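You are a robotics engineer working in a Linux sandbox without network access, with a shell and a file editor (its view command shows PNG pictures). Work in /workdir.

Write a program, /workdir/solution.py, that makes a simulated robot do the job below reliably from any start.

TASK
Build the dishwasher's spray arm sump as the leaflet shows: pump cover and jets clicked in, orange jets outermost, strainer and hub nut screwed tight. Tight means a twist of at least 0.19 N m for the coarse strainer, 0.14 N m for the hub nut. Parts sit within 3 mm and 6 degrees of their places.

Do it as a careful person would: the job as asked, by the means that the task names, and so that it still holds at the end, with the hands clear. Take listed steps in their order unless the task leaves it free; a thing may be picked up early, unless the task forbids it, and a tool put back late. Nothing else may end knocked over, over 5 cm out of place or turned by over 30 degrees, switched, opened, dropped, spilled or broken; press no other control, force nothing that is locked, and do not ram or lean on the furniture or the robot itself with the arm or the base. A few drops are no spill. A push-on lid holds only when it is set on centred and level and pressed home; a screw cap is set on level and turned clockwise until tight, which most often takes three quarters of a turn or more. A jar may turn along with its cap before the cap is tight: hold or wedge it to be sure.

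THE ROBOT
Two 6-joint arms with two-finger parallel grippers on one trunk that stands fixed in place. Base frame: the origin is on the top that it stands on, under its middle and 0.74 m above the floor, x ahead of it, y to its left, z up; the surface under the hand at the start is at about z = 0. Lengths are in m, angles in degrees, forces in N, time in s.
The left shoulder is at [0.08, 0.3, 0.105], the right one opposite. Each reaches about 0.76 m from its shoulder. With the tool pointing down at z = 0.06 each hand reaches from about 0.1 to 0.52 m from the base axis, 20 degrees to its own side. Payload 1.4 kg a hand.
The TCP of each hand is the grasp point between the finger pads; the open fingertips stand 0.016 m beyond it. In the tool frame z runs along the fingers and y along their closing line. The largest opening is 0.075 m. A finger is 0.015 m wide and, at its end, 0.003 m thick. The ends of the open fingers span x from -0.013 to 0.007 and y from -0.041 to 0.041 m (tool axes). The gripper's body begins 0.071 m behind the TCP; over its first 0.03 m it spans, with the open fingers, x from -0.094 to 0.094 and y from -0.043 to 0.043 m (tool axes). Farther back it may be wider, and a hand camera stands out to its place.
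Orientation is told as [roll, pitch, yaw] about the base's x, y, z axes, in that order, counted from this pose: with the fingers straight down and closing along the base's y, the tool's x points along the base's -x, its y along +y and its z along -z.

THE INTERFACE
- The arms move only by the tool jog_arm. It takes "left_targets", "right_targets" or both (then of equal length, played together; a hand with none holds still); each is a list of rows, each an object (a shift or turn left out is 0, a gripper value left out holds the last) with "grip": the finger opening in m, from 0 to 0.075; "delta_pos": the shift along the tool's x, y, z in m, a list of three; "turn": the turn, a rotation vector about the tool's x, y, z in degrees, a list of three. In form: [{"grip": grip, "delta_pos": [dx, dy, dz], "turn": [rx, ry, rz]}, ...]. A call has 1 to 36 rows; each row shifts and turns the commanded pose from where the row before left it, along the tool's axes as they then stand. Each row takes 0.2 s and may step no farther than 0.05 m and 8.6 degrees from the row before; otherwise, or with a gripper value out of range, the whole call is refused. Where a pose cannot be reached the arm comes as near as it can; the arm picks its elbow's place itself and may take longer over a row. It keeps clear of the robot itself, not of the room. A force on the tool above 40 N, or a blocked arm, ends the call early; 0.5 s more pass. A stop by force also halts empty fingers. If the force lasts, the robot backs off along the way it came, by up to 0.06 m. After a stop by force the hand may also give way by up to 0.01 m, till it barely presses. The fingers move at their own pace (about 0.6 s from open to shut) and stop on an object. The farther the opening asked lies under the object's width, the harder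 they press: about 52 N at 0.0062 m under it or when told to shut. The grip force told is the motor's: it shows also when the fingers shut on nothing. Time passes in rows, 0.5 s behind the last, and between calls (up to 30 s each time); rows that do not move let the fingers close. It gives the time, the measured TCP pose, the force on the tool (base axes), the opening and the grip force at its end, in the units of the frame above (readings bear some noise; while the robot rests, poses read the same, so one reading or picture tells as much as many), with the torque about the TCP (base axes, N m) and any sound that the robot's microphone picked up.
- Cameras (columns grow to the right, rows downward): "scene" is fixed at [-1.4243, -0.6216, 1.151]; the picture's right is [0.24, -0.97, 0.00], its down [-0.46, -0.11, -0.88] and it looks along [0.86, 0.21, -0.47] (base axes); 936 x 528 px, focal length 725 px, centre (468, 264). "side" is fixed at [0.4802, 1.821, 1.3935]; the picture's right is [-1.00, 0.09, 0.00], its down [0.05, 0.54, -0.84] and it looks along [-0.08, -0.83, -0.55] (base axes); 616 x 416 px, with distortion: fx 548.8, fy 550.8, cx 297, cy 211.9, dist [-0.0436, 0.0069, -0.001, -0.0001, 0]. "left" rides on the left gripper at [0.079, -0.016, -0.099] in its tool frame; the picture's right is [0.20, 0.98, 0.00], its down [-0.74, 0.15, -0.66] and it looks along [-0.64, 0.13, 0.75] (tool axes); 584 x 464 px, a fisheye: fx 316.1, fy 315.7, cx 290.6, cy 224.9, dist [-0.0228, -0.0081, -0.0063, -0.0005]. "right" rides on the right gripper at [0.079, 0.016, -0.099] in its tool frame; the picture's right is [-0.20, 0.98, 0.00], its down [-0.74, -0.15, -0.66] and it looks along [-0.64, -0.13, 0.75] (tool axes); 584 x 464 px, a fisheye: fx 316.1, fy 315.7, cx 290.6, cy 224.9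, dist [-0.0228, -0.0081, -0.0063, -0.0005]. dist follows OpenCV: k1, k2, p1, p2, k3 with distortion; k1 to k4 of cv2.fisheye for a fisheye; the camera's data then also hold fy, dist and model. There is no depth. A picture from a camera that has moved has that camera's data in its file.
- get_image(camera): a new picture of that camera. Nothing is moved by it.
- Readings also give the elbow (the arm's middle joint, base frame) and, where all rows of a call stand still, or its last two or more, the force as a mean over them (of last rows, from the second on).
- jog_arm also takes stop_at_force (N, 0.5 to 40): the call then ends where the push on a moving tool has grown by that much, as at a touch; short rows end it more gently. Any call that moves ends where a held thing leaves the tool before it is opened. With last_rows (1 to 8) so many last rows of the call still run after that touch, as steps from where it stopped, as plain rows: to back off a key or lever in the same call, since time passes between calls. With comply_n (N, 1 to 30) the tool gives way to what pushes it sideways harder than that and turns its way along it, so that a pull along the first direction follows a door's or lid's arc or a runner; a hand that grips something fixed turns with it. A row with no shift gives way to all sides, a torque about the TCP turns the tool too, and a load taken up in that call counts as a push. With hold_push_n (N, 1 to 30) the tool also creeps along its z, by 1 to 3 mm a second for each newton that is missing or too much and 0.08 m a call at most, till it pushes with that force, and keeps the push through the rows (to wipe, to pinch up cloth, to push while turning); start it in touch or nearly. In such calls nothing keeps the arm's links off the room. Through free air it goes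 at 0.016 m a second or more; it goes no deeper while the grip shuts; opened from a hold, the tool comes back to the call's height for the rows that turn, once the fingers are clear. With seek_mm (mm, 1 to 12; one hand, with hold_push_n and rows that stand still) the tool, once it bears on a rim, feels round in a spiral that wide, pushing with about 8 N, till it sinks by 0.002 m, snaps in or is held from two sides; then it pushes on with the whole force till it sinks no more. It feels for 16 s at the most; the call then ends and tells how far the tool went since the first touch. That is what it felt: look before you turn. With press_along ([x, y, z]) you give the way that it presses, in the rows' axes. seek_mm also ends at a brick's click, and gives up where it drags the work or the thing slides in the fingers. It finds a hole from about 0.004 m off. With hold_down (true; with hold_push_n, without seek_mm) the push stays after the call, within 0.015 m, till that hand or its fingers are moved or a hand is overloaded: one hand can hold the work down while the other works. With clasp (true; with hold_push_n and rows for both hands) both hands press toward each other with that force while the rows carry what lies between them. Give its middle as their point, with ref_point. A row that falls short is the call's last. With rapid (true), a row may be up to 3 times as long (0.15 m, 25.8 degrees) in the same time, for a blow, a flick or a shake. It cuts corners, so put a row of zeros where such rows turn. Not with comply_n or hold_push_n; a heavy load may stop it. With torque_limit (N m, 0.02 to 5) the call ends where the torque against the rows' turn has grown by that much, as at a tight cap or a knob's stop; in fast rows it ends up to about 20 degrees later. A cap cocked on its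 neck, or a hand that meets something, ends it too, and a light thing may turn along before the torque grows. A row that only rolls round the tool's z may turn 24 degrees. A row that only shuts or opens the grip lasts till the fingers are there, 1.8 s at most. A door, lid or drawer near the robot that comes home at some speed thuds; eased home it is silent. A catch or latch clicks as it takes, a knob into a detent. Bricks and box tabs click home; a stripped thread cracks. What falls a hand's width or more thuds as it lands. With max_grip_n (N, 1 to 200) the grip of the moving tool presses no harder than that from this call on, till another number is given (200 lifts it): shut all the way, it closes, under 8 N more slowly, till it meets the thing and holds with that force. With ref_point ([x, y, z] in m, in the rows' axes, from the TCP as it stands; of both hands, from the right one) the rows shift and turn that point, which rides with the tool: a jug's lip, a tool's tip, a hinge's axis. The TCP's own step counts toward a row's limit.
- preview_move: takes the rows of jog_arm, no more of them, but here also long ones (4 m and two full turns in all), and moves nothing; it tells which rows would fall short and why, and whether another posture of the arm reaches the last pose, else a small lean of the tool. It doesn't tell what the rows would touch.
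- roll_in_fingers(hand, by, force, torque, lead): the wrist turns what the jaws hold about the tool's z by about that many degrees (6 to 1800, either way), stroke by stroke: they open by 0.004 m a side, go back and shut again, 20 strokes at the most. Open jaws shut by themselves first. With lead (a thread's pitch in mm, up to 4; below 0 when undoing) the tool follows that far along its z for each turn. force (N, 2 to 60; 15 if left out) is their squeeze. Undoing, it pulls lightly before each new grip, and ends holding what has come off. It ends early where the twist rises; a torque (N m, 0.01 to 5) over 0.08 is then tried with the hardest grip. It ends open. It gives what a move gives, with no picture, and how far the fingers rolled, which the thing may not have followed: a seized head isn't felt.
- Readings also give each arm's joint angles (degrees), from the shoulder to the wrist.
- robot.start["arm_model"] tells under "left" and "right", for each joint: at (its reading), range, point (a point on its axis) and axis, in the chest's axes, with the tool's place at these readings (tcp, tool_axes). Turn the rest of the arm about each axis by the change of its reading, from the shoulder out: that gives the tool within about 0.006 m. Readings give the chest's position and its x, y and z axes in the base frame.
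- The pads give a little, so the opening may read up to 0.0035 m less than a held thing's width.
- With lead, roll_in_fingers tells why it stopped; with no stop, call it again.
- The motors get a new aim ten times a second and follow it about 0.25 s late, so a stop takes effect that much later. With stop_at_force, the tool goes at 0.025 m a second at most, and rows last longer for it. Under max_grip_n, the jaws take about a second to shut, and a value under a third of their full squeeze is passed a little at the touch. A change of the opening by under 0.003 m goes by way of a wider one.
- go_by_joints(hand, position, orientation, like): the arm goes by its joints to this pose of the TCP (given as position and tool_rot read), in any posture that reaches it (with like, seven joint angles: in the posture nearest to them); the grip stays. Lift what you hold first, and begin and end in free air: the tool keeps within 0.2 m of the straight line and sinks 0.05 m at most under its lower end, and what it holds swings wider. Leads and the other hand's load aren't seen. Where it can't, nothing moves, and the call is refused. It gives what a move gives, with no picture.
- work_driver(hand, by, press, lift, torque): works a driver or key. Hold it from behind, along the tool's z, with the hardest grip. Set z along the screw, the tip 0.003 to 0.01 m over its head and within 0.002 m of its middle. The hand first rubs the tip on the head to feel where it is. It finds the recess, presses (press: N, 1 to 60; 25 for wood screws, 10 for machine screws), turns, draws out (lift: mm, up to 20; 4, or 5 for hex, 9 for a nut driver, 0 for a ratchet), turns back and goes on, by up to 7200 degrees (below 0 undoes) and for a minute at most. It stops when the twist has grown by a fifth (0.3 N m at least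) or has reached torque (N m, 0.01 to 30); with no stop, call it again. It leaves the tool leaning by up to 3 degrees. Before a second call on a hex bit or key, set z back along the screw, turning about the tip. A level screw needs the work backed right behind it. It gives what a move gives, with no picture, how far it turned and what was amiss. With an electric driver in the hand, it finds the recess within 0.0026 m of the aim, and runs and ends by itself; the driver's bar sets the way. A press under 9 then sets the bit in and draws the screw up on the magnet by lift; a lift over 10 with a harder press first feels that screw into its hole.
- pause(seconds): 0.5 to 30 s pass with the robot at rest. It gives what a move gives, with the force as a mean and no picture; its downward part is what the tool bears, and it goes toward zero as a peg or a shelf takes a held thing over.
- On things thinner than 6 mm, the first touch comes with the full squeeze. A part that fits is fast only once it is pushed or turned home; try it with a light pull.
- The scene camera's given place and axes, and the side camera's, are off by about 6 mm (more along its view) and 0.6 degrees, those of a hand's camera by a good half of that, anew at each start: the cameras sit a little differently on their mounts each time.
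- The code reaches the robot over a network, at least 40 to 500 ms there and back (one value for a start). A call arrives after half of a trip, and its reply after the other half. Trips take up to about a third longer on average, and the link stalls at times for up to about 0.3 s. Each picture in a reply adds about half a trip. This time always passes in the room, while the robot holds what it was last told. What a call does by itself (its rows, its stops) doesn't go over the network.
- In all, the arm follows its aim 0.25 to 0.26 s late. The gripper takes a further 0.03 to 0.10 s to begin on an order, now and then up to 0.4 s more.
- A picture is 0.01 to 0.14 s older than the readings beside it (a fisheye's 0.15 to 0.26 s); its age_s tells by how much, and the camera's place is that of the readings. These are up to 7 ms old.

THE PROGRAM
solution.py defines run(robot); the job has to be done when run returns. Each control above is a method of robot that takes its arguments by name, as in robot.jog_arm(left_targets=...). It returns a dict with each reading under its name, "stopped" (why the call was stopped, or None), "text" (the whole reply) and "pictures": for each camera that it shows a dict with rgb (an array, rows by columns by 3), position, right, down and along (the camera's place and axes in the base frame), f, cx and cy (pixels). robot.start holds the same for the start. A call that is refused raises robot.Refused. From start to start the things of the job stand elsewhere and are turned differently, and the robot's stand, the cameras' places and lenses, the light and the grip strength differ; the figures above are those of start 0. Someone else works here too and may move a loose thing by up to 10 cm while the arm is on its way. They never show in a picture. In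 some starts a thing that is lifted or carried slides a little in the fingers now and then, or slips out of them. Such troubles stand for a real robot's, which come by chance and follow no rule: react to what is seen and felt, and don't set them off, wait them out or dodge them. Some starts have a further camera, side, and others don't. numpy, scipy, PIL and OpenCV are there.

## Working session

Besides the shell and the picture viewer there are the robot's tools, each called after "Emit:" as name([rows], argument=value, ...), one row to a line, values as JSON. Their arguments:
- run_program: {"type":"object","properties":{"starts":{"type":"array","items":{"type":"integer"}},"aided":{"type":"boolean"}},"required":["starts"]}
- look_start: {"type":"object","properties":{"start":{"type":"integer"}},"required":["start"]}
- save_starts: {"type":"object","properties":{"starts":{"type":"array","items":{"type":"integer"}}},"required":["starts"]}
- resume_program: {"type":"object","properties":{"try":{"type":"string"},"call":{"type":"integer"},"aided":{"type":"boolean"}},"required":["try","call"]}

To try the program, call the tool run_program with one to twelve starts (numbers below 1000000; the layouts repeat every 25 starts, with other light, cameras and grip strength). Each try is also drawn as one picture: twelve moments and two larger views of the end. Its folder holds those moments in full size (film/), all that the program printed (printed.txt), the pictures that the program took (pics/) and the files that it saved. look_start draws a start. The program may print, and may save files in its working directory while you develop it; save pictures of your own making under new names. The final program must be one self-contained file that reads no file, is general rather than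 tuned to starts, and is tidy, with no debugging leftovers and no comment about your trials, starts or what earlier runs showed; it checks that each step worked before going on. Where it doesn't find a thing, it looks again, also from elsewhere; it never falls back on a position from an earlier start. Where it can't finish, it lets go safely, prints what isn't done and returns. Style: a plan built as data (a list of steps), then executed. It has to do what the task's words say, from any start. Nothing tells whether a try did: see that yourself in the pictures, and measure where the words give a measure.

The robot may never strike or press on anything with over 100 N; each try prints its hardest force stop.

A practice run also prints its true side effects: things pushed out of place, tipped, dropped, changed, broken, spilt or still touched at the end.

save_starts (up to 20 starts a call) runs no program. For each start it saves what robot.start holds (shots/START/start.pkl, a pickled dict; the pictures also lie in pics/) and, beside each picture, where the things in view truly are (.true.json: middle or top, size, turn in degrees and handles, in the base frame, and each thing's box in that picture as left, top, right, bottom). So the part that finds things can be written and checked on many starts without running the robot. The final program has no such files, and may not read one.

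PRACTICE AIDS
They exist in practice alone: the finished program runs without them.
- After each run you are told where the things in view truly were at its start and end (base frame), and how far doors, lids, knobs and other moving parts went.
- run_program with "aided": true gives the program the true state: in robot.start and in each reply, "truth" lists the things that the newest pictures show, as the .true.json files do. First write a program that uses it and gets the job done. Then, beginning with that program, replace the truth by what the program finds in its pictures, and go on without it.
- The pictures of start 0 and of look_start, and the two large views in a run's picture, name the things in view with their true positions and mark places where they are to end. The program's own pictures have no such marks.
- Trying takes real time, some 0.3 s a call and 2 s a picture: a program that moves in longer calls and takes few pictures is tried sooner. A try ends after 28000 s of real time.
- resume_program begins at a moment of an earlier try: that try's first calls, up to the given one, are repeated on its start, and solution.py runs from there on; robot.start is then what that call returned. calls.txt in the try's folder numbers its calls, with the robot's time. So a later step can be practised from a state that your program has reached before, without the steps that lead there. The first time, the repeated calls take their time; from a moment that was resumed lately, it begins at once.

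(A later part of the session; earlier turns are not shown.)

View /tmp/a.png

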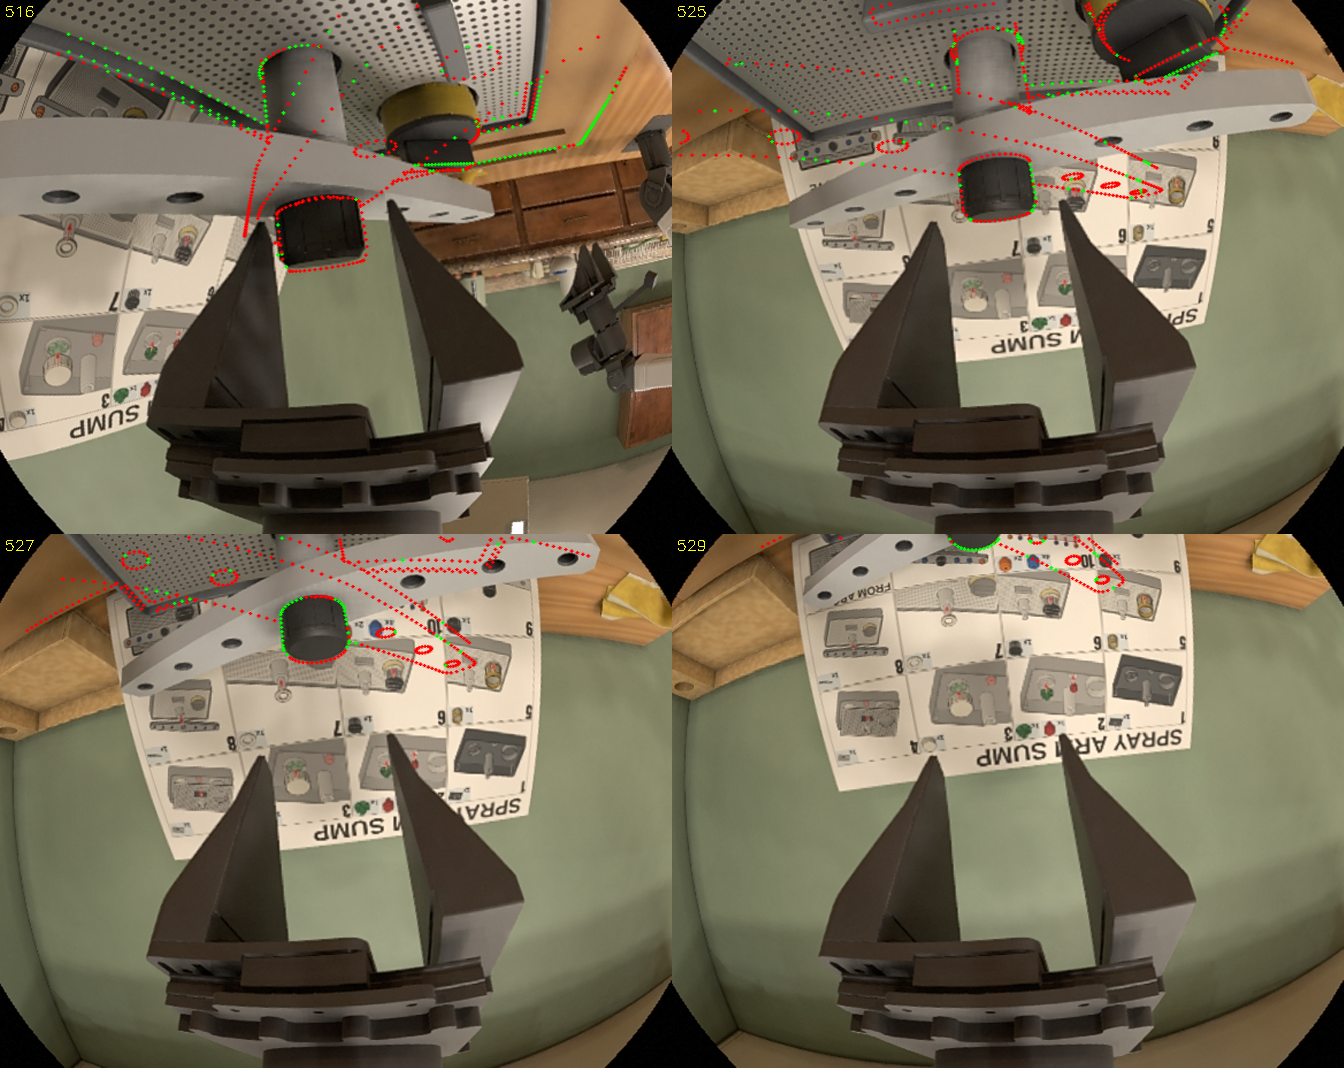

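```bash
cd /workdir && cat > dev/ar <<'E'
#!/bin/bash
# ar run nth-trouble before after : log around a trouble
f=$(ls -d /workdir/runs/$1*)/dev.txt; n=$(grep -n "TROUBLE" $f | sed -n "${2}p" | cut -d: -f1)
sed -n "$((n-$3 > 0 ? n-$3 : 1)),$((n+$4))p" $f | grep -vE "${X:-^  miss|spot |  tilt |confirm |option}" | sed -E 's/hardest press[^|]*(\| stops so far: [0-9]+)?//; s/ lag \[[^]]*\]//; s/ T\[[^]]*\]//; s/ resid \[[^]]*\]//; s/ way \[.*//; s/\.0([] ])/\1/g; s/  */ /g; s/the commanded pose is now the measured one//' | cut -c1-${W:-190}
E
chmod +x dev/ar; dev/ar 016_start100 1 48 22
```

```text
 c722 r t1247 [254.4 -398.4 49.4] w14.4 g36 F [0.2 1.6 2.3] {'max_grip_n': 40} 
 c723 r t1249 [253.5 -398.4 63.4] w14.4 g36 F [1.2 1.3 -4.1] 
 hold 0.74 31 0.74 31 centre [-0.1 -0 11.8] turn [0 -0.1 -0]
 look 724 0.51 32 moved [0.2 0.5 -0.1] [0.1 -0 0.1] TRUE [263 -403 48] tilt 1 yaw -88 err [-8.4 -0.9 0.9]
seat 49.83 joints [39.5 32.3 46.1 78.9 -26.5 -47.4]
 c725 r t1254 [453.8 -37 190] w14.4 g36 F [-6 -5.2 -5.9] 
 hold 0.69 30 0.76 33 centre [-0.2 0 12] turn [-0 -0.1 0]
 look 726 0.70 99 moved [-0.4 1.2 -0.5] [-0.1 0 0.2] TRUE [453 -30 176] tilt 2 yaw -25 err [6.9 -7.2 -1.3]
 sight spray arm 0.74 125 by [0.1 0.9 0.7] [-0.1 -0 1.2] at [464.2 -166.8 122.4] TRUE [461 -159 124] tilt 0 yaw 95 err [3.1 -8.7 -2.3]
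 seat off [2.7 -2.1 40.6] [0 -0.7 -1.2]
 c727 r t1256 [450.7 -35.7 164] w14.4 g36 F [7.2 7.1 4.1] 
 c728 r t1258 [451.2 -33.6 164.1] w14.4 g36 F [4.7 5.1 2.5] 
 hold 0.72 30 0.77 33 centre [-0.4 -0.1 11.8] turn [0 -0.1 -0]
 look 729 0.72 120 moved [0.1 0.3 -0.1] [-0.1 0 0.1] TRUE [451 -27 150] tilt 1 yaw -26 err [6.3 -7.5 -0.1]
 sight spray arm 0.68 115 by [-0.3 -0 1] [-0.1 -0 -0] at [464 -166.8 123.4] TRUE [461 -159 124] tilt 0 yaw 95 err [3.2 -7.8 -1.6]
 seat off [0.1 0.6 15.2] [0.6 0.6 -2]
 c730 r t1260 [450.7 -32.9 161.9] w14.4 g36 F [5.3 6 3.6] 
 c731 r t1261 [450.4 -33.7 160] w14.4 g36 F [6.5 6.8 4.8] 
 c732 r t1263 [450.8 -33.6 150] w14.4 g37 F [7.9 6.6 4] 
 probe got 0.66
 c733 r t1264 [450.7 -33.4 150.2] w14.4 g37 F [6.4 6.6 3.9] 
 down 0.87
 c734 r t1266 [447.8 -32.9 142.9] w14.4 g36 F [4.8 5.4 5.7] heard: snap
 c735 r t1268 [448.1 -33 143.2] w14.4 g36 F [1.3 1.4 1.4] 
 c736 r t1269 [448.3 -32.9 143.7] w14.4 g36 F [-1.6 -1.3 -1.4] 
 hold 0.65 14 0.63 13 centre [0.3 -0.1 11.5] turn [0 0 -0]
 look 737 0.68 130 moved [0.7 0.1 0.7] [0 -0.1 -0] TRUE [449 -28 131] tilt 0 yaw -25 err [5.4 -6.8 -0.6]
 sight spray arm 0.53 79 by [0.2 0.1 -0] [-0.1 -0 3.4] at [464.2 -166.8 123.4] TRUE [461 -159 125] tilt 2 yaw 95 err [3 -7.8 -1.6]
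 seat off [4.6 0.9 -4.1] [0.3 1.4 -4]
 c738 r t1271 [448.8 -32.9 145.4] w14.4 g36 F [0.1 -0.4 -0.3] 
 c739 r t1272 [450.1 -32.1 146] w28.9 g0 F [0.4 -0.1 -0.2] {'max_grip_n': 200} 
 c740 r t1274 [435.9 -27.7 167.4] w28.9 g0 F [-0.4 -0.5 -2.9] 
 look 741 0.51 118 moved [-4 4.7 -1.8] [-0.4 0.3 0.4] 
 sight orange jet 0.81 28 by [1.3 4.8 -0.8] [0 0 0] at [450.8 -30.8 133.6] TRUE [448 -29 136] tilt 0 yaw -24 err [1.5 -6.6 -1.6]
 SEATED [1.3 4.8 -0.8]
 c742 r t1277 [430.6 -23.4 216] w28.9 g0 F [5.1 5.2 3.1] 
 look 743 0.50 92 moved [-1.5 0.1 -1.7] [-0.4 0.4 0.3] 
 sight orange jet 0.96 30 by [0.7 4.9 -1.8] [0 -0 0] at [450.3 -30.7 132.7] TRUE [448 -29 136] tilt 0 yaw -24 err [1.5 -6.6 -1.6]
 SEATED [0.7 4.9 -1.8]
 c744 r t1280 [426.4 -26.2 304.3] w28.9 g0 F [-3 -4.8 -6.8] 
 look 745 0.70 50 moved [0.4 -1.1 2.4] [0.1 -0.3 -0.1] 
 sight orange jet 0.98 14 by [0.2 3.8 -0.6] [0.1 -0 0] at [449.7 -31.8 133.9] TRUE [448 -29 136] tilt 0 yaw -24 err [1.5 -6.6 -1.6]
 SEATED [0.2 3.8 -0.6]
TROUBLE the orange jet does not sit in its place
===== click orange jet 1
 c746 r t1284 [334.6 -149.7 242.6] w28.9 g0 F [4.5 0.8 2.9] 
 look 747 0.50 142 moved [1.6 -2.8 -0.3] [-0.3 -0.1 -0.4] 
 sump 0.21 67 [586.2 -210.9 0] -179.37
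 sump 0.19 60 [408.6 -159.4 0.1] 164.05
 sump 0.19 88 [513.7 -206.5 -0.1] 97.00
 c748 r t1289 [261.4 -59.6 243] w28.9 g0 F [4.3 1.5 3.2] 
 look 749 0.59 139 moved [0.9 -1.9 0.1] [-0.2 -0.1 -0.2] 
 sump 0.17 69 [576.4 -38.6 -0.5] -116.33
 sump 0.10 23 [324.9 -181.8 0.1] -140.92
 sump 0.15 41 [391.4 -87.7 0] -169.47
 c750 r t1293 [154.2 0.5 245] w28.9 g0 F [2.7 0.9 2.5] 
 look 751 0.68 104 moved [-0.5 0.7 1.3] [0.3 -0.1 0.1] 
 sump 0.10 48 [458.4 377.1 -0.5] -79.71
```

```bash
cd /workdir && dev/ar 016_start101 1 12 16; echo; dev/ar 016_start104 7 14 2;  dev/ar 016_start104 8 8 4; grep -h "left the\|slip\|thud" runs/016*/dev.txt | cut -c1-250 | sed -E 's/hardest press[^|]*(\| stops so far: [0-9]+)?//; s/ lag \[[^]]*\]//; s/ T\[[^]]*\]//'
```

```text
 c665 r t1169 [317 -459.3 50.4] w28.7 g0 F [-0.9 0.3 2.3] 
 c666 r t1171 [317.1 -458.8 50.1] w14.4 g36 F [-0.2 -1.6 3.5] {'max_grip_n': 40} 
 c667 r t1172 [314.3 -456.8 59.5] w14.4 g36 F [0.1 0.4 -2.7] 
 hold 0.86 35 0.86 35 centre [-0.5 -0.1 12.9] turn [-0.1 -0 0]
 look 668 0.54 132 moved [1.1 -0.5 0.6] [-0.2 -0.2 -0] TRUE [320 -449 43] tilt 2 yaw -87 err [-2.4 -3.8 0.4]
seat 57.26 joints [14.6 13.8 69.2 77 1.4 4.1]
 c669 r t1176 [420.7 -199.9 187.9] w14.4 g36 F [-5.2 -1.8 -3.4] 
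 hold 0.87 35 0.87 35 centre [-0.5 -0.1 13] turn [-0.1 -0 0]
 look 670 0.54 129 moved [-2.3 1.1 -0.7] [-0 0.3 0.5] TRUE [424 -192 172] tilt 2 yaw -127 err [-1 -4.8 -1.4]
 sight spray arm 0.25 63 by [0 -0.9 0.2] [0 -0 -9.8] at [460.6 -164.9 123.6] TRUE [462 -159 124] tilt 0 yaw -76 err [-1.4 -5 -0.6]
 seat off [-3.5 6.6 36.2] [0.6 0.2 1.2]
TROUBLE the place for the part is not where it was
===== click blue jet 1
 c671 r t1181 [336.4 -151.8 244.1] w14.4 g36 F [3.7 1 3.5] 
 hold 0.88 35 0.90 36 centre [-0.4 -0.2 12.8] turn [-0.1 0 0]
 look 672 0.50 139 moved [0.2 -0.7 -0.7] [-0.2 -0 0.2] TRUE [340 -138 230] tilt 45 yaw 151 err [-1.5 -6 -1.9]
 sump 0.21 85 [607.9 -267.9 0.1] -169.69
 sump 0.14 52 [571.6 30.2 0.2] 135.03
 sump 0.21 80 [614.1 -61.9 -0.2] 170.68
 c673 r t1185 [265.4 -59.1 243.1] w14.4 g37 F [-3.7 -2 -4.3] 
 hold 0.87 35 0.87 35 centre [-0.4 -0.2 12.8] turn [-0.1 -0 0]
 look 674 0.57 130 moved [0.4 -0.5 0.9] [0.1 -0.1 -0.2] TRUE [267 -45 230] tilt 46 yaw 172 err [-2 -5 -0.7]
 sump 0.22 81 [591.4 -54.7 0.1] 179.89

 sight orange jet 0.95 41 by [-0.3 -0.1 -0] [-0 -0 -0] at [254.8 -406.5 33.9] TRUE [265 -403 33] tilt 0 yaw -90 err [-9.9 -3.4 0.9]
 c1059 r t1789 [250 -400.1 53] w28.4 g0 F [-0.4 0.7 2.7] 
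 look 1060 0.57 51 moved [0.3 -0.1 0.2] [-0 -0.1 0] 
 sight orange jet 0.90 39 by [0 0.1 0.1] [-0 -0 -0] at [254.8 -406.5 34] TRUE [265 -403 33] tilt 0 yaw -90 err [-10.2 -3.5 0.9]
 c1061 r t1791 [250.7 -400.8 50.3] w28.4 g0 F [0.4 1 2] 
 c1062 r t1793 [250.7 -400.9 50.2] w14.4 g34 F [-0.6 1.2 3.6] {'max_grip_n': 40} 
 c1063 r t1795 [250.3 -402 67.2] w14.4 g34 F [0.9 1.4 -3.6] 
 hold 0.77 32 0.80 33 centre [-0.4 -0 13.5] turn [0 -0.1 -0]
 look 1064 0.56 54 moved [-0.3 0.1 -0] [0 0 0] TRUE [265 -404 51] tilt 1 yaw -90 err [-9.6 -3.6 0.2]
seat 53.86 joints [26.6 33 45.5 73.9 21.3 34.5]
 c1065 r t1798 [334.4 -363.1 154.7] w0.2 g43 F [1.1 -1 0.1] stopped in row 8 (right hand): the held thing left the tool; 
TROUBLE the orange jet has left the fingers
===== click orange jet 1
 c1066 r t1799 [333.8 -363.4 154.5] w8.1 g0 F [3.9 -0 3] {'max_grip_n': 200} 
 hold 0.82 19 0.87 20 centre [-1.2 -0.1 13.3] turn [0 0 -0]
 look 1098 0.67 65 moved [0.1 -0.2 -0.1] [-0.1 -0.1 -0.1] TRUE [289 -394 35] tilt 90 yaw -58 err [-9.2 -3.8 0.3]
seat 40.31 joints [41.7 8.3 103.2 3.3 -30.8 -13.2]
 c1099 r t1852 [466.4 -38.9 170.3] w14.5 g34 F [0.8 -0.4 2.5] 
 hold 0.77 18 0.85 20 centre [-1.3 -0.1 13.4] turn [0 0 -0]
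 look 1100 0.59 26 moved [0 0 0] [0 0 0] TRUE [473 -25 163] tilt 5 yaw -136 err [6.3 -11.4 -0.5]
 sight spray arm 0.33 34 by [0.7 0.5 1.6] [0.3 -0.2 -0.9] at [464.9 -169.2 124.1] TRUE [463 -160 124] tilt 0 yaw 86 err [1.2 -9.7 -1.6]
 seat off [-0.2 1.9 29.3] [-1 0.9 0.4]
TROUBLE the place for the part is not where it was
===== click orange jet 2
 c1101 r t1858 [337.3 -151.8 240.4] w14.5 g33 F [-0.8 0.4 -3.2] 
 hold 0.96 23 0.98 23 centre [-1.2 -0.1 13.2] turn [0 0 -0.1]
 look 1102 0.68 156 moved [0.5 0.1 0.1] [-0 -0.1 0.1] TRUE [337 -135 230] tilt 95 yaw -159 err [1.9 -7 -0.7]
    c687 r t1216 [-44.1 -578.0 220.0] w0.0 g0 F [0.6 -1.0 -0.3]  heard: thud, thud, thud | stopped in row 26 (right hand): the held thing left the tool; the commanded pose is now the measured one
TROUBLE the blue jet has left the fingers
    c1065 r t1798 [334.4 -363.1 154.7] w0.2 g43 F [1.1 -1.0 0.1]  stopped in row 8 (right hand): the held thing left the tool; the commanded pose is now the measured one
TROUBLE the orange jet has left the fingers
```

```bash
cd /workdir && X="spot |  tilt |confirm " dev/ar 016_start104 1 62 0 | cut -c1-150
```

```text
 c47 r t86 [171.4 -418.7 128.4] w27.2 g0 F [0.1 -1.6 2.1] 
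 look 48 0.88 457 moved [0.8 -0.4 0.9] [-0 -0.3 0.1] 
 sight impeller 0.79 65 by [-0.1 -0.1 -0] [-0.2 0.1 -1.1] at [196.6 -423.6 22.1] TRUE [207 -422 20] tilt 40 yaw 83 err [-10.4 -1.5 2.1]
 c49 r t88 [180.1 -420.8 59.3] w27.2 g0 F [-2 -1.4 2.2] 
 look 50 0.85 316 moved [-0.4 0.2 0.1] [0.1 -0 -0.2] 
 sight impeller 0.74 60 by [0.1 -0 -0.2] [0.1 -0 0.2] at [196.6 -423.6 21.8] TRUE [207 -422 20] tilt 40 yaw 83 err [-10.4 -1.6 2.1]
 miss [-0.5 -1.6 -3.2 -0.9 0.7 0.3]
 c51 r t90 [179.9 -423.3 55.5] w27.2 g0 F [0.1 -0.5 2.4] 
 look 52 0.85 310 moved [0.1 0.1 -0] [0 -0 -0] 
 sight impeller 0.76 62 by [-0.1 0.1 -0.1] [0.1 -0.1 0] at [196.5 -423.5 21.7] TRUE [207 -422 20] tilt 40 yaw 83 err [-10.4 -1.6 1.8]
 miss [6.6 -0 -15.8 -0.8 0.6 0.4]
 c53 r t93 [180 -423.4 55.1] w27.2 g0 F [-1 -0.2 2.5] 
 miss [6.3 0.4 -15.8 -0.8 0.6 0.5]
 c54 r t96 [180.1 -423.5 54.5] w27.2 g0 F [-0.7 -0.6 2.2] 
 miss [6.3 0.5 -15.2 -0.7 0.6 0.5]
 c55 r t98 [180.1 -423.3 54.2] w27.2 g0 F [-0.5 -0.3 2.1] 
 miss [6.3 0.3 -14.9 -0.8 0.6 0.6]
 c56 r t101 [180.1 -423.2 54] w27.2 g0 F [-0.1 -0.2 2.2] 
 miss [6.3 0.1 -14.7 -0.9 0.6 0.6]
 c57 r t103 [180.1 -422.9 53.8] w27.2 g0 F [-0.6 0 1.6] 
 miss [6.3 -0.2 -14.5 -0.9 0.6 0.6]
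 c58 r t106 [180.1 -422.7 53.6] w27.2 g0 F [-1.3 0.2 2.5] 
 miss [6.3 -0.3 -14.3 -1 0.6 0.5]
 c59 r t108 [179.9 -422.8 53.4] w27.2 g0 F [-0.1 -0.5 2.1] 
 miss [6.4 -0.3 -14.1 -1 0.5 0.6]
 c60 r t111 [180 -422.5 53.3] w27.2 g0 F [-0.1 0.9 1.8] 
 c61 r t112 [177.9 -422.4 59.9] w27.2 g0 F [2.1 0.7 -3.1] 
 miss [4.4 -0.2 -11.5 0.2 0.6 -0.1]
 c62 r t115 [180.7 -425.5 55.8] w27.2 g0 F [-2.7 -0.4 1.4] 
 miss [1.5 3.2 -7.4 1.2 0.8 0]
 c63 r t117 [180.8 -425.4 55.8] w27.2 g0 F [-1.3 -1.1 2] 
 miss [1.5 3.1 -7.4 1.2 0.8 -0]
 c64 r t118 [180.8 -425.3 55.7] w27.2 g0 F [-2.2 -1.5 1.9] 
 miss [1.5 3 -7.2 1.1 0.8 -0]
 c65 r t119 [180.8 -425 55.4] w27.2 g0 F [-1.7 -1.5 2.3] 
 miss [1.5 2.7 -7 1.1 0.8 0.1]
 c66 r t121 [181.2 -425.2 55.4] w27.2 g0 F [-1.7 -1.5 2.9] 
 miss [1.1 2.9 -7 1.1 0.8 0]
 c67 r t122 [181.2 -425 55.2] w27.2 g0 F [-1.4 -1.4 1.8] 
 miss [1.1 2.7 -6.8 1.1 0.8 0]
 look 68 0.84 295 moved [-0.1 -0.2 -0] [-0 -0 -0.1] 
 sight impeller 0.74 60 by [0 0 -0] [-0.1 0 -0] at [196.6 -423.5 21.6] TRUE [207 -422 20] tilt 40 yaw 83 err [-10.5 -1.5 1.7]
 miss [5.5 2.5 -15.9 1 0.8 -0.1]
 c69 r t125 [181.1 -425 54.9] w27.2 g0 F [-2.2 -1.1 0.9] 
 miss [5.3 2.4 -15.7 0.9 0.8 0.1]
 c70 r t128 [181.1 -424.7 54.8] w27.2 g0 F [-1.7 -1.2 1.2] 
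 miss [5.3 2.1 -15.5 0.9 0.8 0.1]
 c71 r t131 [181.1 -424.5 54.6] w27.2 g0 F [-1.9 -0.4 0.8] 
 miss [5.3 1.9 -15.4 0.9 0.8 0]
 c72 r t133 [181.1 -424.3 54.4] w27.2 g0 F [-1.1 -0.9 1.6] 
 miss [5.3 1.7 -15.1 0.8 0.8 0]
 c73 r t136 [181.1 -424.2 54.3] w27.2 g0 F [-1.7 -0.1 2.1] 
 miss [5.3 1.6 -15 0.8 0.8 0]
 c74 r t139 [181.3 -423.9 54] w27.2 g0 F [-1 -1 2] 
 miss [5.1 1.2 -14.8 0.8 0.8 -0]
 c75 r t141 [181.3 -423.8 53.8] w27.2 g0 F [-1.6 -0.3 0.8] 
 miss [5.1 1.1 -14.6 0.8 0.8 -0]
 c76 r t144 [181.3 -423.6 53.7] w27.2 g0 F [-0.6 -1 1.4] 
 c77 r t145 [177.3 -423.2 61.8] w27.2 g0 F [2.2 0.4 -3.9] 
 miss [5.1 1.2 -13.4 1.9 0.7 -0.3]
 c78 r t147 [182.3 -424.6 51.6] w27.2 g0 F [-1.5 2.4 -2.1] 
 miss [0.4 1.6 -3.1 -0.9 -0.7 -1.7]
TROUBLE the fingers do not get round the impeller
```

```bash
cd /workdir && grep -E "^grasp imp|c5[13] |c69 " runs/016_start104/dev.txt | cut -c1-330; sed -n 51,54p runs/016_start104/calls.txt | cut -c1-400; grep -h "^grasp" runs/01[56]*/dev.txt | sed 's/.*joints \[//; s/\]//' | awk '$3>120{print}' | sort -k3 -n | tail -20
```

```text
grasp impeller width 14.00 tool z [40.5 -2.5 -91.4] joints [-81.1 -33.4 141.4 66.5 23.4 -98.7]
    c51 r t90 [179.9 -423.3 55.5] w27.2 g0 F [0.1 -0.5 2.4] T[0.10 -0.08 0.03] lag [3.1 1.2 3.5 -5.4 -1.6 -3.3]  
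    c53 r t93 [180.0 -423.4 55.1] w27.2 g0 F [-1.0 -0.2 2.5] T[0.02 -0.03 0.02] lag [3.4 0.8 4.4 -6.6 -1.4 -3.9]  
    c69 r t125 [181.1 -425.0 54.9] w27.2 g0 F [-2.2 -1.1 0.9] T[0.03 -0.01 0.02] lag [2.2 0.1 4.9 -6.0 0.4 -3.8]  
grasp impeller width 14.00 tool z [42.1 -3.8 -90.6] joints [-82.0 -34.5 142.6 65.9 24.3 -99.0]
grasp impeller width 14.00 tool z [41.4 -3.2 -91.0] joints [-81.6 -34.0 142.1 66.2 23.9 -98.9]
grasp impeller width 14.00 tool z [41.3 -2.9 -91.0] joints [-81.6 -33.9 142.0 66.3 23.9 -99.2]
51 89.7 s jog_arm
52 89.9 s get_image
53 92.9 s jog_arm
54 95.6 s jog_arm
25.3 -13.6 126.0 68.4 -0.4 -25.3
25.0 -14.1 126.4 68.6 0.3 -25.0
-14.0 -22.3 127.0 57.9 -28.2 -56.6
-21.0 -22.0 127.3 51.9 -17.6 -35.4
45.6 -21.4 131.6 57.2 15.0 42.9
56.9 -22.1 131.6 72.8 -0.9 63.1
49.4 -29.3 133.1 58.9 8.1 63.3
-77.9 -18.9 133.3 60.7 21.4 -100.8
47.5 -29.5 133.4 59.1 9.5 64.9
-22.5 -31.4 133.5 47.4 -12.0 -19.1
57.3 -27.3 133.5 53.4 3.5 46.2
-51.3 -28.7 134.4 66.3 15.1 -23.7
-54.5 -27.5 134.4 65.8 17.6 -20.4
4.2 -28.0 134.4 73.6 -1.1 -34.2
-48.4 -30.7 136.0 58.1 17.6 45.9
-54.4 -31.1 136.2 60.2 19.7 51.8
-81.1 -33.4 141.4 66.5 23.4 -98.7
-81.6 -33.9 142.0 66.3 23.9 -99.2
-81.6 -34.0 142.1 66.2 23.9 -98.9
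-82.0 -34.5 142.6 65.9 24.3 -99.0
```

```bash
cd /workdir && dev/ar 016_start120 3 34 22 | cut -c1-170
```

```text
 sight spray arm 0.74 163 by [1.1 1.2 -1.6] [-0.2 -0 -2.1] at [458.8 -164.7 125.5] TRUE [463 -160 124] tilt 0 yaw 91 err [-5.3 -5.9 3]
 seat off [-8.6 -1.2 37.9] [1.6 -2 1.7]
 c765 r t1317 [449 -69.4 175.9] w14.3 g37 F [-7.3 -4.8 -4.8] 
 c766 r t1319 [450.8 -71.2 167.2] w14.3 g37 F [-7.8 -5.1 -6.2] 
 c767 r t1320 [450.4 -70.5 168.2] w14.3 g36 F [-8.4 -6 -6.6] 
 c768 r t1321 [450.3 -70.4 168.3] w14.3 g36 F [-4.3 -3.4 -2.5] 
 c769 r t1322 [450.4 -70.3 168.4] w14.3 g36 F [-3.5 -2.1 -1.6] 
 c770 r t1323 [450.4 -70.5 168.2] w14.3 g37 F [-0.7 -0.9 -0.1] 
 hold 0.91 35 0.91 35 centre [-2.4 -0.2 12] turn [-0 -0 0]
 look 771 0.73 154 moved [-0.4 0.4 1] [0.1 -0 0.1] TRUE [461 -67 154] tilt 1 yaw -49 err [-4.1 -5.2 0.2]
 sight spray arm 0.72 153 by [0.4 0.4 -0.2] [-0.2 -0.1 -0.1] at [459.3 -164.3 125.3] TRUE [463 -160 124] tilt 0 yaw 91 err [-4.2 -4.7 1.5]
 seat off [-0.1 0.3 17.4] [0.5 0.7 -5.4]
 c772 r t1325 [450.6 -69.9 166.7] w14.3 g37 F [-4.1 -2.4 -0.7] 
 c773 r t1326 [450.6 -70.2 164.8] w14.3 g37 F [-1.2 -0.8 -0.2] 
 c774 r t1328 [451.3 -70.1 153.1] w14.3 g36 F [-3.6 -2.6 -1.2] 
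 probe got 1.13
 c775 r t1330 [451.7 -69.8 148] w14.3 g36 F [-3.8 -2.5 -1.3] heard: snap
 down -4.00
 c776 r t1331 [452.6 -69.4 151.3] w14.3 g37 F [-7.9 -4.9 -4.3] heard: pop
 hold 0.89 19 0.94 20 centre [-2.3 -0.1 11.9] turn [-0 0 0]
 look 777 0.75 170 moved [-0 0.3 0.7] [0.1 -0 0.1] TRUE [462 -67 136] tilt 1 yaw -54 err [-3.6 -5.2 0.8]
 sight spray arm 0.66 122 by [0.3 0.3 -0] [-0.4 -0.1 0.1] at [459.6 -164 125.3] TRUE [463 -159 124] tilt 0 yaw 90 err [-3.7 -5.3 1.3]
 seat off [0.9 -0.1 0.6] [0.2 2.4 -9.9]
 c778 r t1332 [453.3 -69 154.2] w14.3 g37 F [-9 -6.7 -5] 
 c779 r t1334 [454.5 -68.1 157.7] w28.5 g0 F [1.8 1.4 1.7] {'max_grip_n': 200} 
TROUBLE the arm cannot reach that far
===== click blue jet 1
 c780 r t1337 [337.6 -151.3 241.7] w28.5 g0 F [3.5 1.6 3.6] 
 look 781 0.72 161 moved [-0.1 -1.5 -0.4] [-0.3 -0 0.1] 
 look 782 0.70 159 moved [0.2 0.4 0.3] [0 -0 0.1] 
 c783 r t1340 [336.9 -149.7 242.5] w28.5 g0 F [3.4 1.2 1.5] 
 look 784 0.70 155 moved [0.1 0.2 -0.1] [0 0 0] 
 c785 r t1342 [263 -58.8 242.6] w28.5 g0 F [-3.1 -2.5 -3.6] 
 look 786 0.71 147 moved [0.3 -0.1 -0.2] [-0.1 0 -0.1] 
 c787 r t1344 [154.4 -0 243.3] w28.5 g0 F [-1.2 -3.3 -2.3] 
 look 788 0.66 100 moved [-0.4 1.1 1.7] [0.4 -0.1 0.1] 
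 c789 r t1348 [371.6 -263.1 247] w28.5 g0 F [3.8 -0.8 3] 
 look 790 0.65 132 moved [-0.2 -0.5 0.3] [-0.3 -0.2 0.3] 
 c791 r t1350 [362.4 -382.5 242.5] w28.5 g0 F [3.6 -0.6 3.8] 
 look 792 0.49 97 moved [0 0 0] [0 0 0] 
 c793 r t1352 [312.7 -489.4 242.3] w28.5 g0 F [0.2 1.3 -3.1] 
 look 794 0.55 77 moved [0.2 -0 -1.5] [0.2 0.2 -0.1] 
 c795 r t1354 [218.5 -570.6 242.4] w28.5 g0 F [1.9 0.8 -3.2] 
 look 796 0.86 49 moved [-0.6 0.6 -0.9] [0.2 0.2 0] 
 c797 r t1356 [109.4 -610.6 243.3] w28.5 g0 F [0.6 -0.4 -1.5] 
 look 798 1.00 43 moved [0.6 0.5 -0.4] [0.1 -0 0.1] 
```

```bash
cd /workdir && grep -nE "^seat|c76[0-9] |c77[0-9] |miss" runs/016_start120/dev.txt | sed -n '/c760 /,/c779 /p' | sed -E 's/^[0-9]+://; s/hardest press[^|]*(\| stops so far: [0-9]+)?//; s/ T\[[^]]*\]//; s/  */ /g' | cut -c1-170; grep -c "heard.*pop" runs/016*/dev.txt; grep -ho "heard: .*" runs/016*/dev.txt | cut -d'|' -f1 | sort | uniq -c
```

```text
 c760 r t1308 [260.5 -357.7 48.3] w14.3 g36 F [0.1 1.6 4.6] lag [-0.4 0.7 0.8 -0.8 0.2 -0.4] {'max_grip_n': 40} 
 c761 r t1310 [257.6 -357.9 59.2] w14.3 g37 F [0.0 0.9 -3.8] lag [-0.3 -0.3 -1.7 1.1 0.2 -0.4] 
seat 48.33 joints [33.0 31.0 44.7 85.8 -16.3 -41.7]
 c763 r t1314 [440.9 -74.3 189.0] w14.3 g36 F [-6.8 -4.9 -5.6] lag [-0.2 2.2 -3.3 1.9 0.8 0.9] 
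 c765 r t1317 [449.0 -69.4 175.9] w14.3 g37 F [-7.3 -4.8 -4.8] lag [-0.0 1.1 -0.4 0.9 -1.0 -1.2] 
 miss [0.2 -2.0 -8.8 -0.2 -0.1 -1.1] way [-1.0 1.0 -1.0 1.0 -1.0 -1.0] fr [3.6 11.1 7.6 8.1 8.0 6.5]
 c766 r t1319 [450.8 -71.2 167.2] w14.3 g37 F [-7.8 -5.1 -6.2] lag [-0.4 0.1 1.0 -0.4 -0.5 -0.3] 
 miss [-1.1 0.8 0.0 0.7 -0.9 3.1] way [-1.0 1.0 -1.0 1.0 -1.0 -1.0] fr [3.6 11.1 7.6 8.1 8.0 6.5]
 c767 r t1320 [450.4 -70.5 168.2] w14.3 g36 F [-8.4 -6.0 -6.6] lag [-0.3 1.2 1.0 0.8 -0.8 -0.6] 
 miss [-0.7 0.0 -0.9 -0.0 -0.8 4.8] way [-1.0 1.0 -1.0 1.0 -1.0 -1.0] fr [3.6 11.1 7.6 8.1 8.0 6.5]
 c768 r t1321 [450.3 -70.4 168.3] w14.3 g36 F [-4.3 -3.4 -2.5] lag [-0.3 1.1 1.0 0.9 -0.8 -0.8] 
 miss [-0.6 -0.1 -1.0 -0.1 -0.8 5.2] way [-1.0 1.0 -1.0 1.0 -1.0 -1.0] fr [3.6 11.1 7.6 8.1 8.0 6.5]
 c769 r t1322 [450.4 -70.3 168.4] w14.3 g36 F [-3.5 -2.1 -1.6] lag [-0.3 1.1 0.9 0.9 -0.7 -0.6] 
 miss [-0.7 -0.2 -1.1 -0.2 -0.7 5.5] way [-1.0 1.0 -1.0 1.0 -1.0 -1.0] fr [3.6 11.1 7.6 8.1 8.0 6.5]
 c770 r t1323 [450.4 -70.5 168.2] w14.3 g37 F [-0.7 -0.9 -0.1] lag [-0.3 1.1 0.6 1.1 -0.8 -0.9] 
 miss [-0.7 0.0 -1.0 -0.2 -0.7 5.6] way [-1.0 1.0 -1.0 1.0 -1.0 -1.0] fr [3.6 11.1 7.6 8.1 8.0 6.5]
 miss [0.1 -0.3 -6.4 -0.5 -0.7 5.4] way [-1.0 1.0 -1.0 1.0 -1.0 -1.0] fr [3.6 11.1 7.6 8.1 8.0 6.5]
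 c772 r t1325 [450.6 -69.9 166.7] w14.3 g37 F [-4.1 -2.4 -0.7] lag [-0.3 1.5 0.9 0.7 -0.7 1.0] 
 miss [-0.1 -0.2 -3.9 -0.3 -1.0 5.4] way [-1.0 1.0 -1.0 1.0 -1.0 1.0] fr [3.6 11.1 7.6 8.1 8.0 6.9]
 c773 r t1326 [450.6 -70.2 164.8] w14.3 g37 F [-1.2 -0.8 -0.2] lag [-0.3 1.3 0.7 0.6 -0.8 0.6] 
 miss [0.1 0.2 -1.9 0.0 -1.3 5.0] way [-1.0 1.0 -1.0 1.0 -1.0 1.0] fr [3.6 11.1 7.6 8.1 8.0 6.9]
 c774 r t1328 [451.3 -70.1 153.1] w14.3 g36 F [-3.6 -2.6 -1.2] lag [-0.3 0.8 0.6 0.5 -0.7 0.9] 
 c775 r t1330 [451.7 -69.8 148.0] w14.3 g36 F [-3.8 -2.5 -1.3] lag [-0.3 0.6 0.9 0.6 -1.0 -0.7] heard: snap
 c776 r t1331 [452.6 -69.4 151.3] w14.3 g37 F [-7.9 -4.9 -4.3] lag [-0.0 -0.1 0.9 -0.4 0.0 -0.0] heard: pop
 c778 r t1332 [453.3 -69.0 154.2] w14.3 g37 F [-9.0 -6.7 -5.0] lag [-0.0 0.1 0.5 -0.1 0.1 -0.0] 
 c779 r t1334 [454.5 -68.1 157.7] w28.5 g0 F [1.8 1.4 1.7] lag [0.0 0.1 1.2 -0.2 -0.1 -0.1] {'max_grip_n': 200} 
runs/016_start100/dev.txt:2
runs/016_start101/dev.txt:0
runs/016_start104/dev.txt:1
runs/016_start109/dev.txt:0
runs/016_start114/dev.txt:2
runs/016_start117/dev.txt:0
runs/016_start120/dev.txt:1
runs/016_start122/dev.txt:0
      6 heard: pop
     36 heard: snap
      2 heard: snap 
      1 heard: thud, thud, thud 
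```

```bash
cd /workdir && X="spot |  tilt |confirm |hold|look|sight" W=150 dev/ar 016_start104 5 50 0 | tail -32;  grep -E "^seat" runs/016_start{104,114,120,100}/dev.txt | awk -F: '{print $2}' | awk '{print $4,$5,$6,$7,$8,$9}' | paste - - - -
```

```text
 c886 r t1533 [255.6 -356.3 50.2] w14.5 g34 F [3.6 0.6 1.6] {'max_grip_n': 40} 
 c887 r t1535 [253.8 -356.1 61.9] w14.5 g34 F [0.7 0.5 -3.2] 
seat 49.73 joints [25.4 35.3 38.7 86.8 17.4 41.1]
 c889 r t1542 [470.8 -84.7 186.9] w14.4 g33 F [-7.3 -3 -4.6] 
 seat off [4.1 -3.4 37.7] [0.5 -2.4 -2.5]
 c891 r t1544 [467.5 -85.2 172.6] w14.4 g33 F [-8.6 -3 -5.6] 
 miss [0.4 3.3 -8.6 0.4 -0.2 -0.2]
 c892 r t1546 [468.7 -82.1 165.2] w14.4 g34 F [-8.5 -3.9 -6.4] 
 miss [-0.3 0 -1.1 0.2 -1 -1.3]
 seat off [0.2 -0.3 16.3] [-0.3 1 1.3]
 miss [-0.2 0.3 -5.3 0.3 -1 -1.3]
 c894 r t1548 [467.7 -80.9 163.1] w14.4 g33 F [-9.4 -4.3 -5.3] 
 miss [0.5 -0.4 -3.8 0.3 -0.6 -4.9]
 c895 r t1549 [468.2 -80.8 163] w14.4 g33 F [-6.5 -2.8 -3.4] 
 miss [-0.1 -0.6 -3.8 0.3 -0.3 -5.8]
 c896 r t1550 [467.6 -81.4 156.7] w14.4 g33 F [-4.7 -2.6 -2.2] 
 miss [1 0.3 2.5 0.8 -1 -6.6]
 c897 r t1552 [467.2 -81.6 156.3] w14.4 g33 F [-9.2 -3.8 -5] 
 miss [1.4 0.5 3 0.9 -1.3 -6.6]
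 c898 r t1553 [468.5 -80.8 158.7] w14.4 g34 F [-5 -2.5 -3.1] 
 miss [-0 -0.5 0.5 0.6 -0.8 -6.7]
 c899 r t1555 [468.8 -81 148.9] w14.4 g33 F [-7.5 -3 -5] 
 probe got 0.58
 c900 r t1556 [468.6 -80.9 148.6] w14.4 g34 F [3.4 1.3 3.1] 
 down 0.32
 c901 r t1558 [468.3 -81.1 144.2] w14.4 g33 F [-6 -2.3 2.8] heard: snap
 c902 r t1559 [468.4 -80.8 144.8] w14.4 g33 F [5.7 2.7 8.4] 
 c903 r t1560 [468.4 -80.7 145] w14.4 g33 F [-0.4 -0.5 3.3] 
 seat off [-0.3 0 -2.2] [-1.5 2.3 7.3]
 c905 r t1562 [468.2 -80.4 145.1] w14.4 g33 F [0.8 -1 2.3] 
 c906 r t1563 [467.9 -80.2 145.1] w28.6 g0 F [4.3 1.2 4.4] {'max_grip_n': 200} 
TROUBLE the arm cannot reach that far
[9.2 19.3 84.4 76.9 9.8 -86.3]	[10.4 17.4 85.9 60.5 -8.1 -26.4]	[2.7 23.7 78.4 78.1 -0.5 -94.9]	[24.4 -4.6 108.0 40.5 -15.6 -21.2]
[29.8 27.5 63.3 74.4 -4.7 -16.3]	[28.1 23.4 65.3 73.8 9.6 28.7]	[17.8 29.8 52.4 83.2 -1.1 -4.8]	[16.7 25.6 56.2 80.4 8.6 24.7]
[15.2 19.4 61.9 75.8 11.6 25.4]	[14.3 19.0 62.0 84.5 -0.2 -0.8]	[26.2 26.3 53.3 78.2 -11.4 -26.2]	[5.1 19.3 61.0 79.9 2.0 8.1]
[25.4 35.3 38.7 86.8 17.4 41.1]	[30.8 33.9 42.0 83.6 -13.9 -32.9]	[-0.5 19.8 61.3 80.2 3.4 12.0]	[26.6 33.0 45.5 73.9 21.3 34.5]
[41.7 8.3 103.2 3.3 -30.8 -13.2]	[41.8 8.6 103.0 3.4 -31.1 -13.3]	[10.1 20.1 83.2 77.5 9.3 -84.5]	[11.6 16.6 87.0 58.1 -8.8 -24.7]
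[3.0 24.0 77.9 77.5 1.1 -92.5]	[24.0 -1.6 103.8 45.1 -13.1 -19.3]	[30.0 26.3 65.4 72.2 0.5 0.3]	[28.2 24.4 63.6 77.1 14.8 45.3]
[18.7 29.3 53.3 82.2 -0.7 -3.1]	[17.5 26.3 55.0 81.2 9.2 26.6]	[15.9 19.8 61.2 75.9 12.7 27.0]	[13.5 15.3 67.0 80.6 10.7 31.1]
[27.2 26.1 53.2 78.1 -11.5 -26.3]	[4.5 22.0 57.5 84.9 12.0 38.4]	[25.0 31.5 45.6 80.7 20.5 41.0]	[0.9 20.8 60.2 83.9 2.2 7.2]
[27.5 33.3 45.4 72.6 20.8 33.1]	[10.2 14.8 90.4 73.1 9.8 -99.7]	[5.1 31.0 66.7 82.4 -0.0 -49.5]	[4.0 26.4 75.3 78.1 -0.2 -78.5]
[24.2 -0.6 102.3 47.3 -14.0 -20.3]	[19.9 14.4 80.8 70.5 -4.9 -18.9]	[30.7 26.1 65.3 74.3 -7.8 -29.2]	[23.6 -5.3 120.4 5.7 18.6 10.8]
[18.6 29.5 52.4 83.1 -0.7 -3.0]	[17.6 24.9 57.7 79.4 9.0 26.5]	[16.4 21.1 59.4 77.5 11.8 26.8]	[14.7 18.8 62.4 84.8 4.4 17.2]
[28.6 23.9 56.8 77.3 -16.0 -35.0]	[2.4 21.8 58.2 83.2 18.0 47.4]	[33.0 31.0 44.7 85.8 -16.3 -41.7]	[32.0 32.0 44.0 83.1 -12.9 -29.6]
[-0.2 21.0 59.4 80.8 5.1 16.0]	[37.1 35.6 39.9 81.0 -18.9 -36.2]	[9.6 19.5 84.2 76.9 10.0 -86.5]	[8.9 24.4 75.0 73.0 -6.8 -40.4]
[10.4 24.8 75.3 79.3 -15.1 -87.2]	[25.7 -3.3 106.5 41.4 -17.9 -22.3]	[30.3 26.4 64.6 73.2 -4.9 -16.5]	[28.3 24.0 64.7 74.3 10.2 28.8]
[18.2 30.4 51.4 83.8 -1.2 -5.0]	[17.1 25.9 55.7 80.6 8.7 25.1]	[16.0 20.6 60.0 76.2 11.5 24.7]	[14.9 19.2 61.5 84.7 3.3 12.5]
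[23.0 25.7 53.3 77.2 9.1 19.1]	[4.8 20.8 60.0 81.2 8.1 22.6]	[26.7 32.6 42.7 83.5 12.9 29.1]	[-0.1 20.3 61.1 78.9 0.7 1.1]
[39.5 32.3 46.1 78.9 -26.5 -47.4]	[40.2 30.1 49.6 76.7 -26.5 -45.4]		
```

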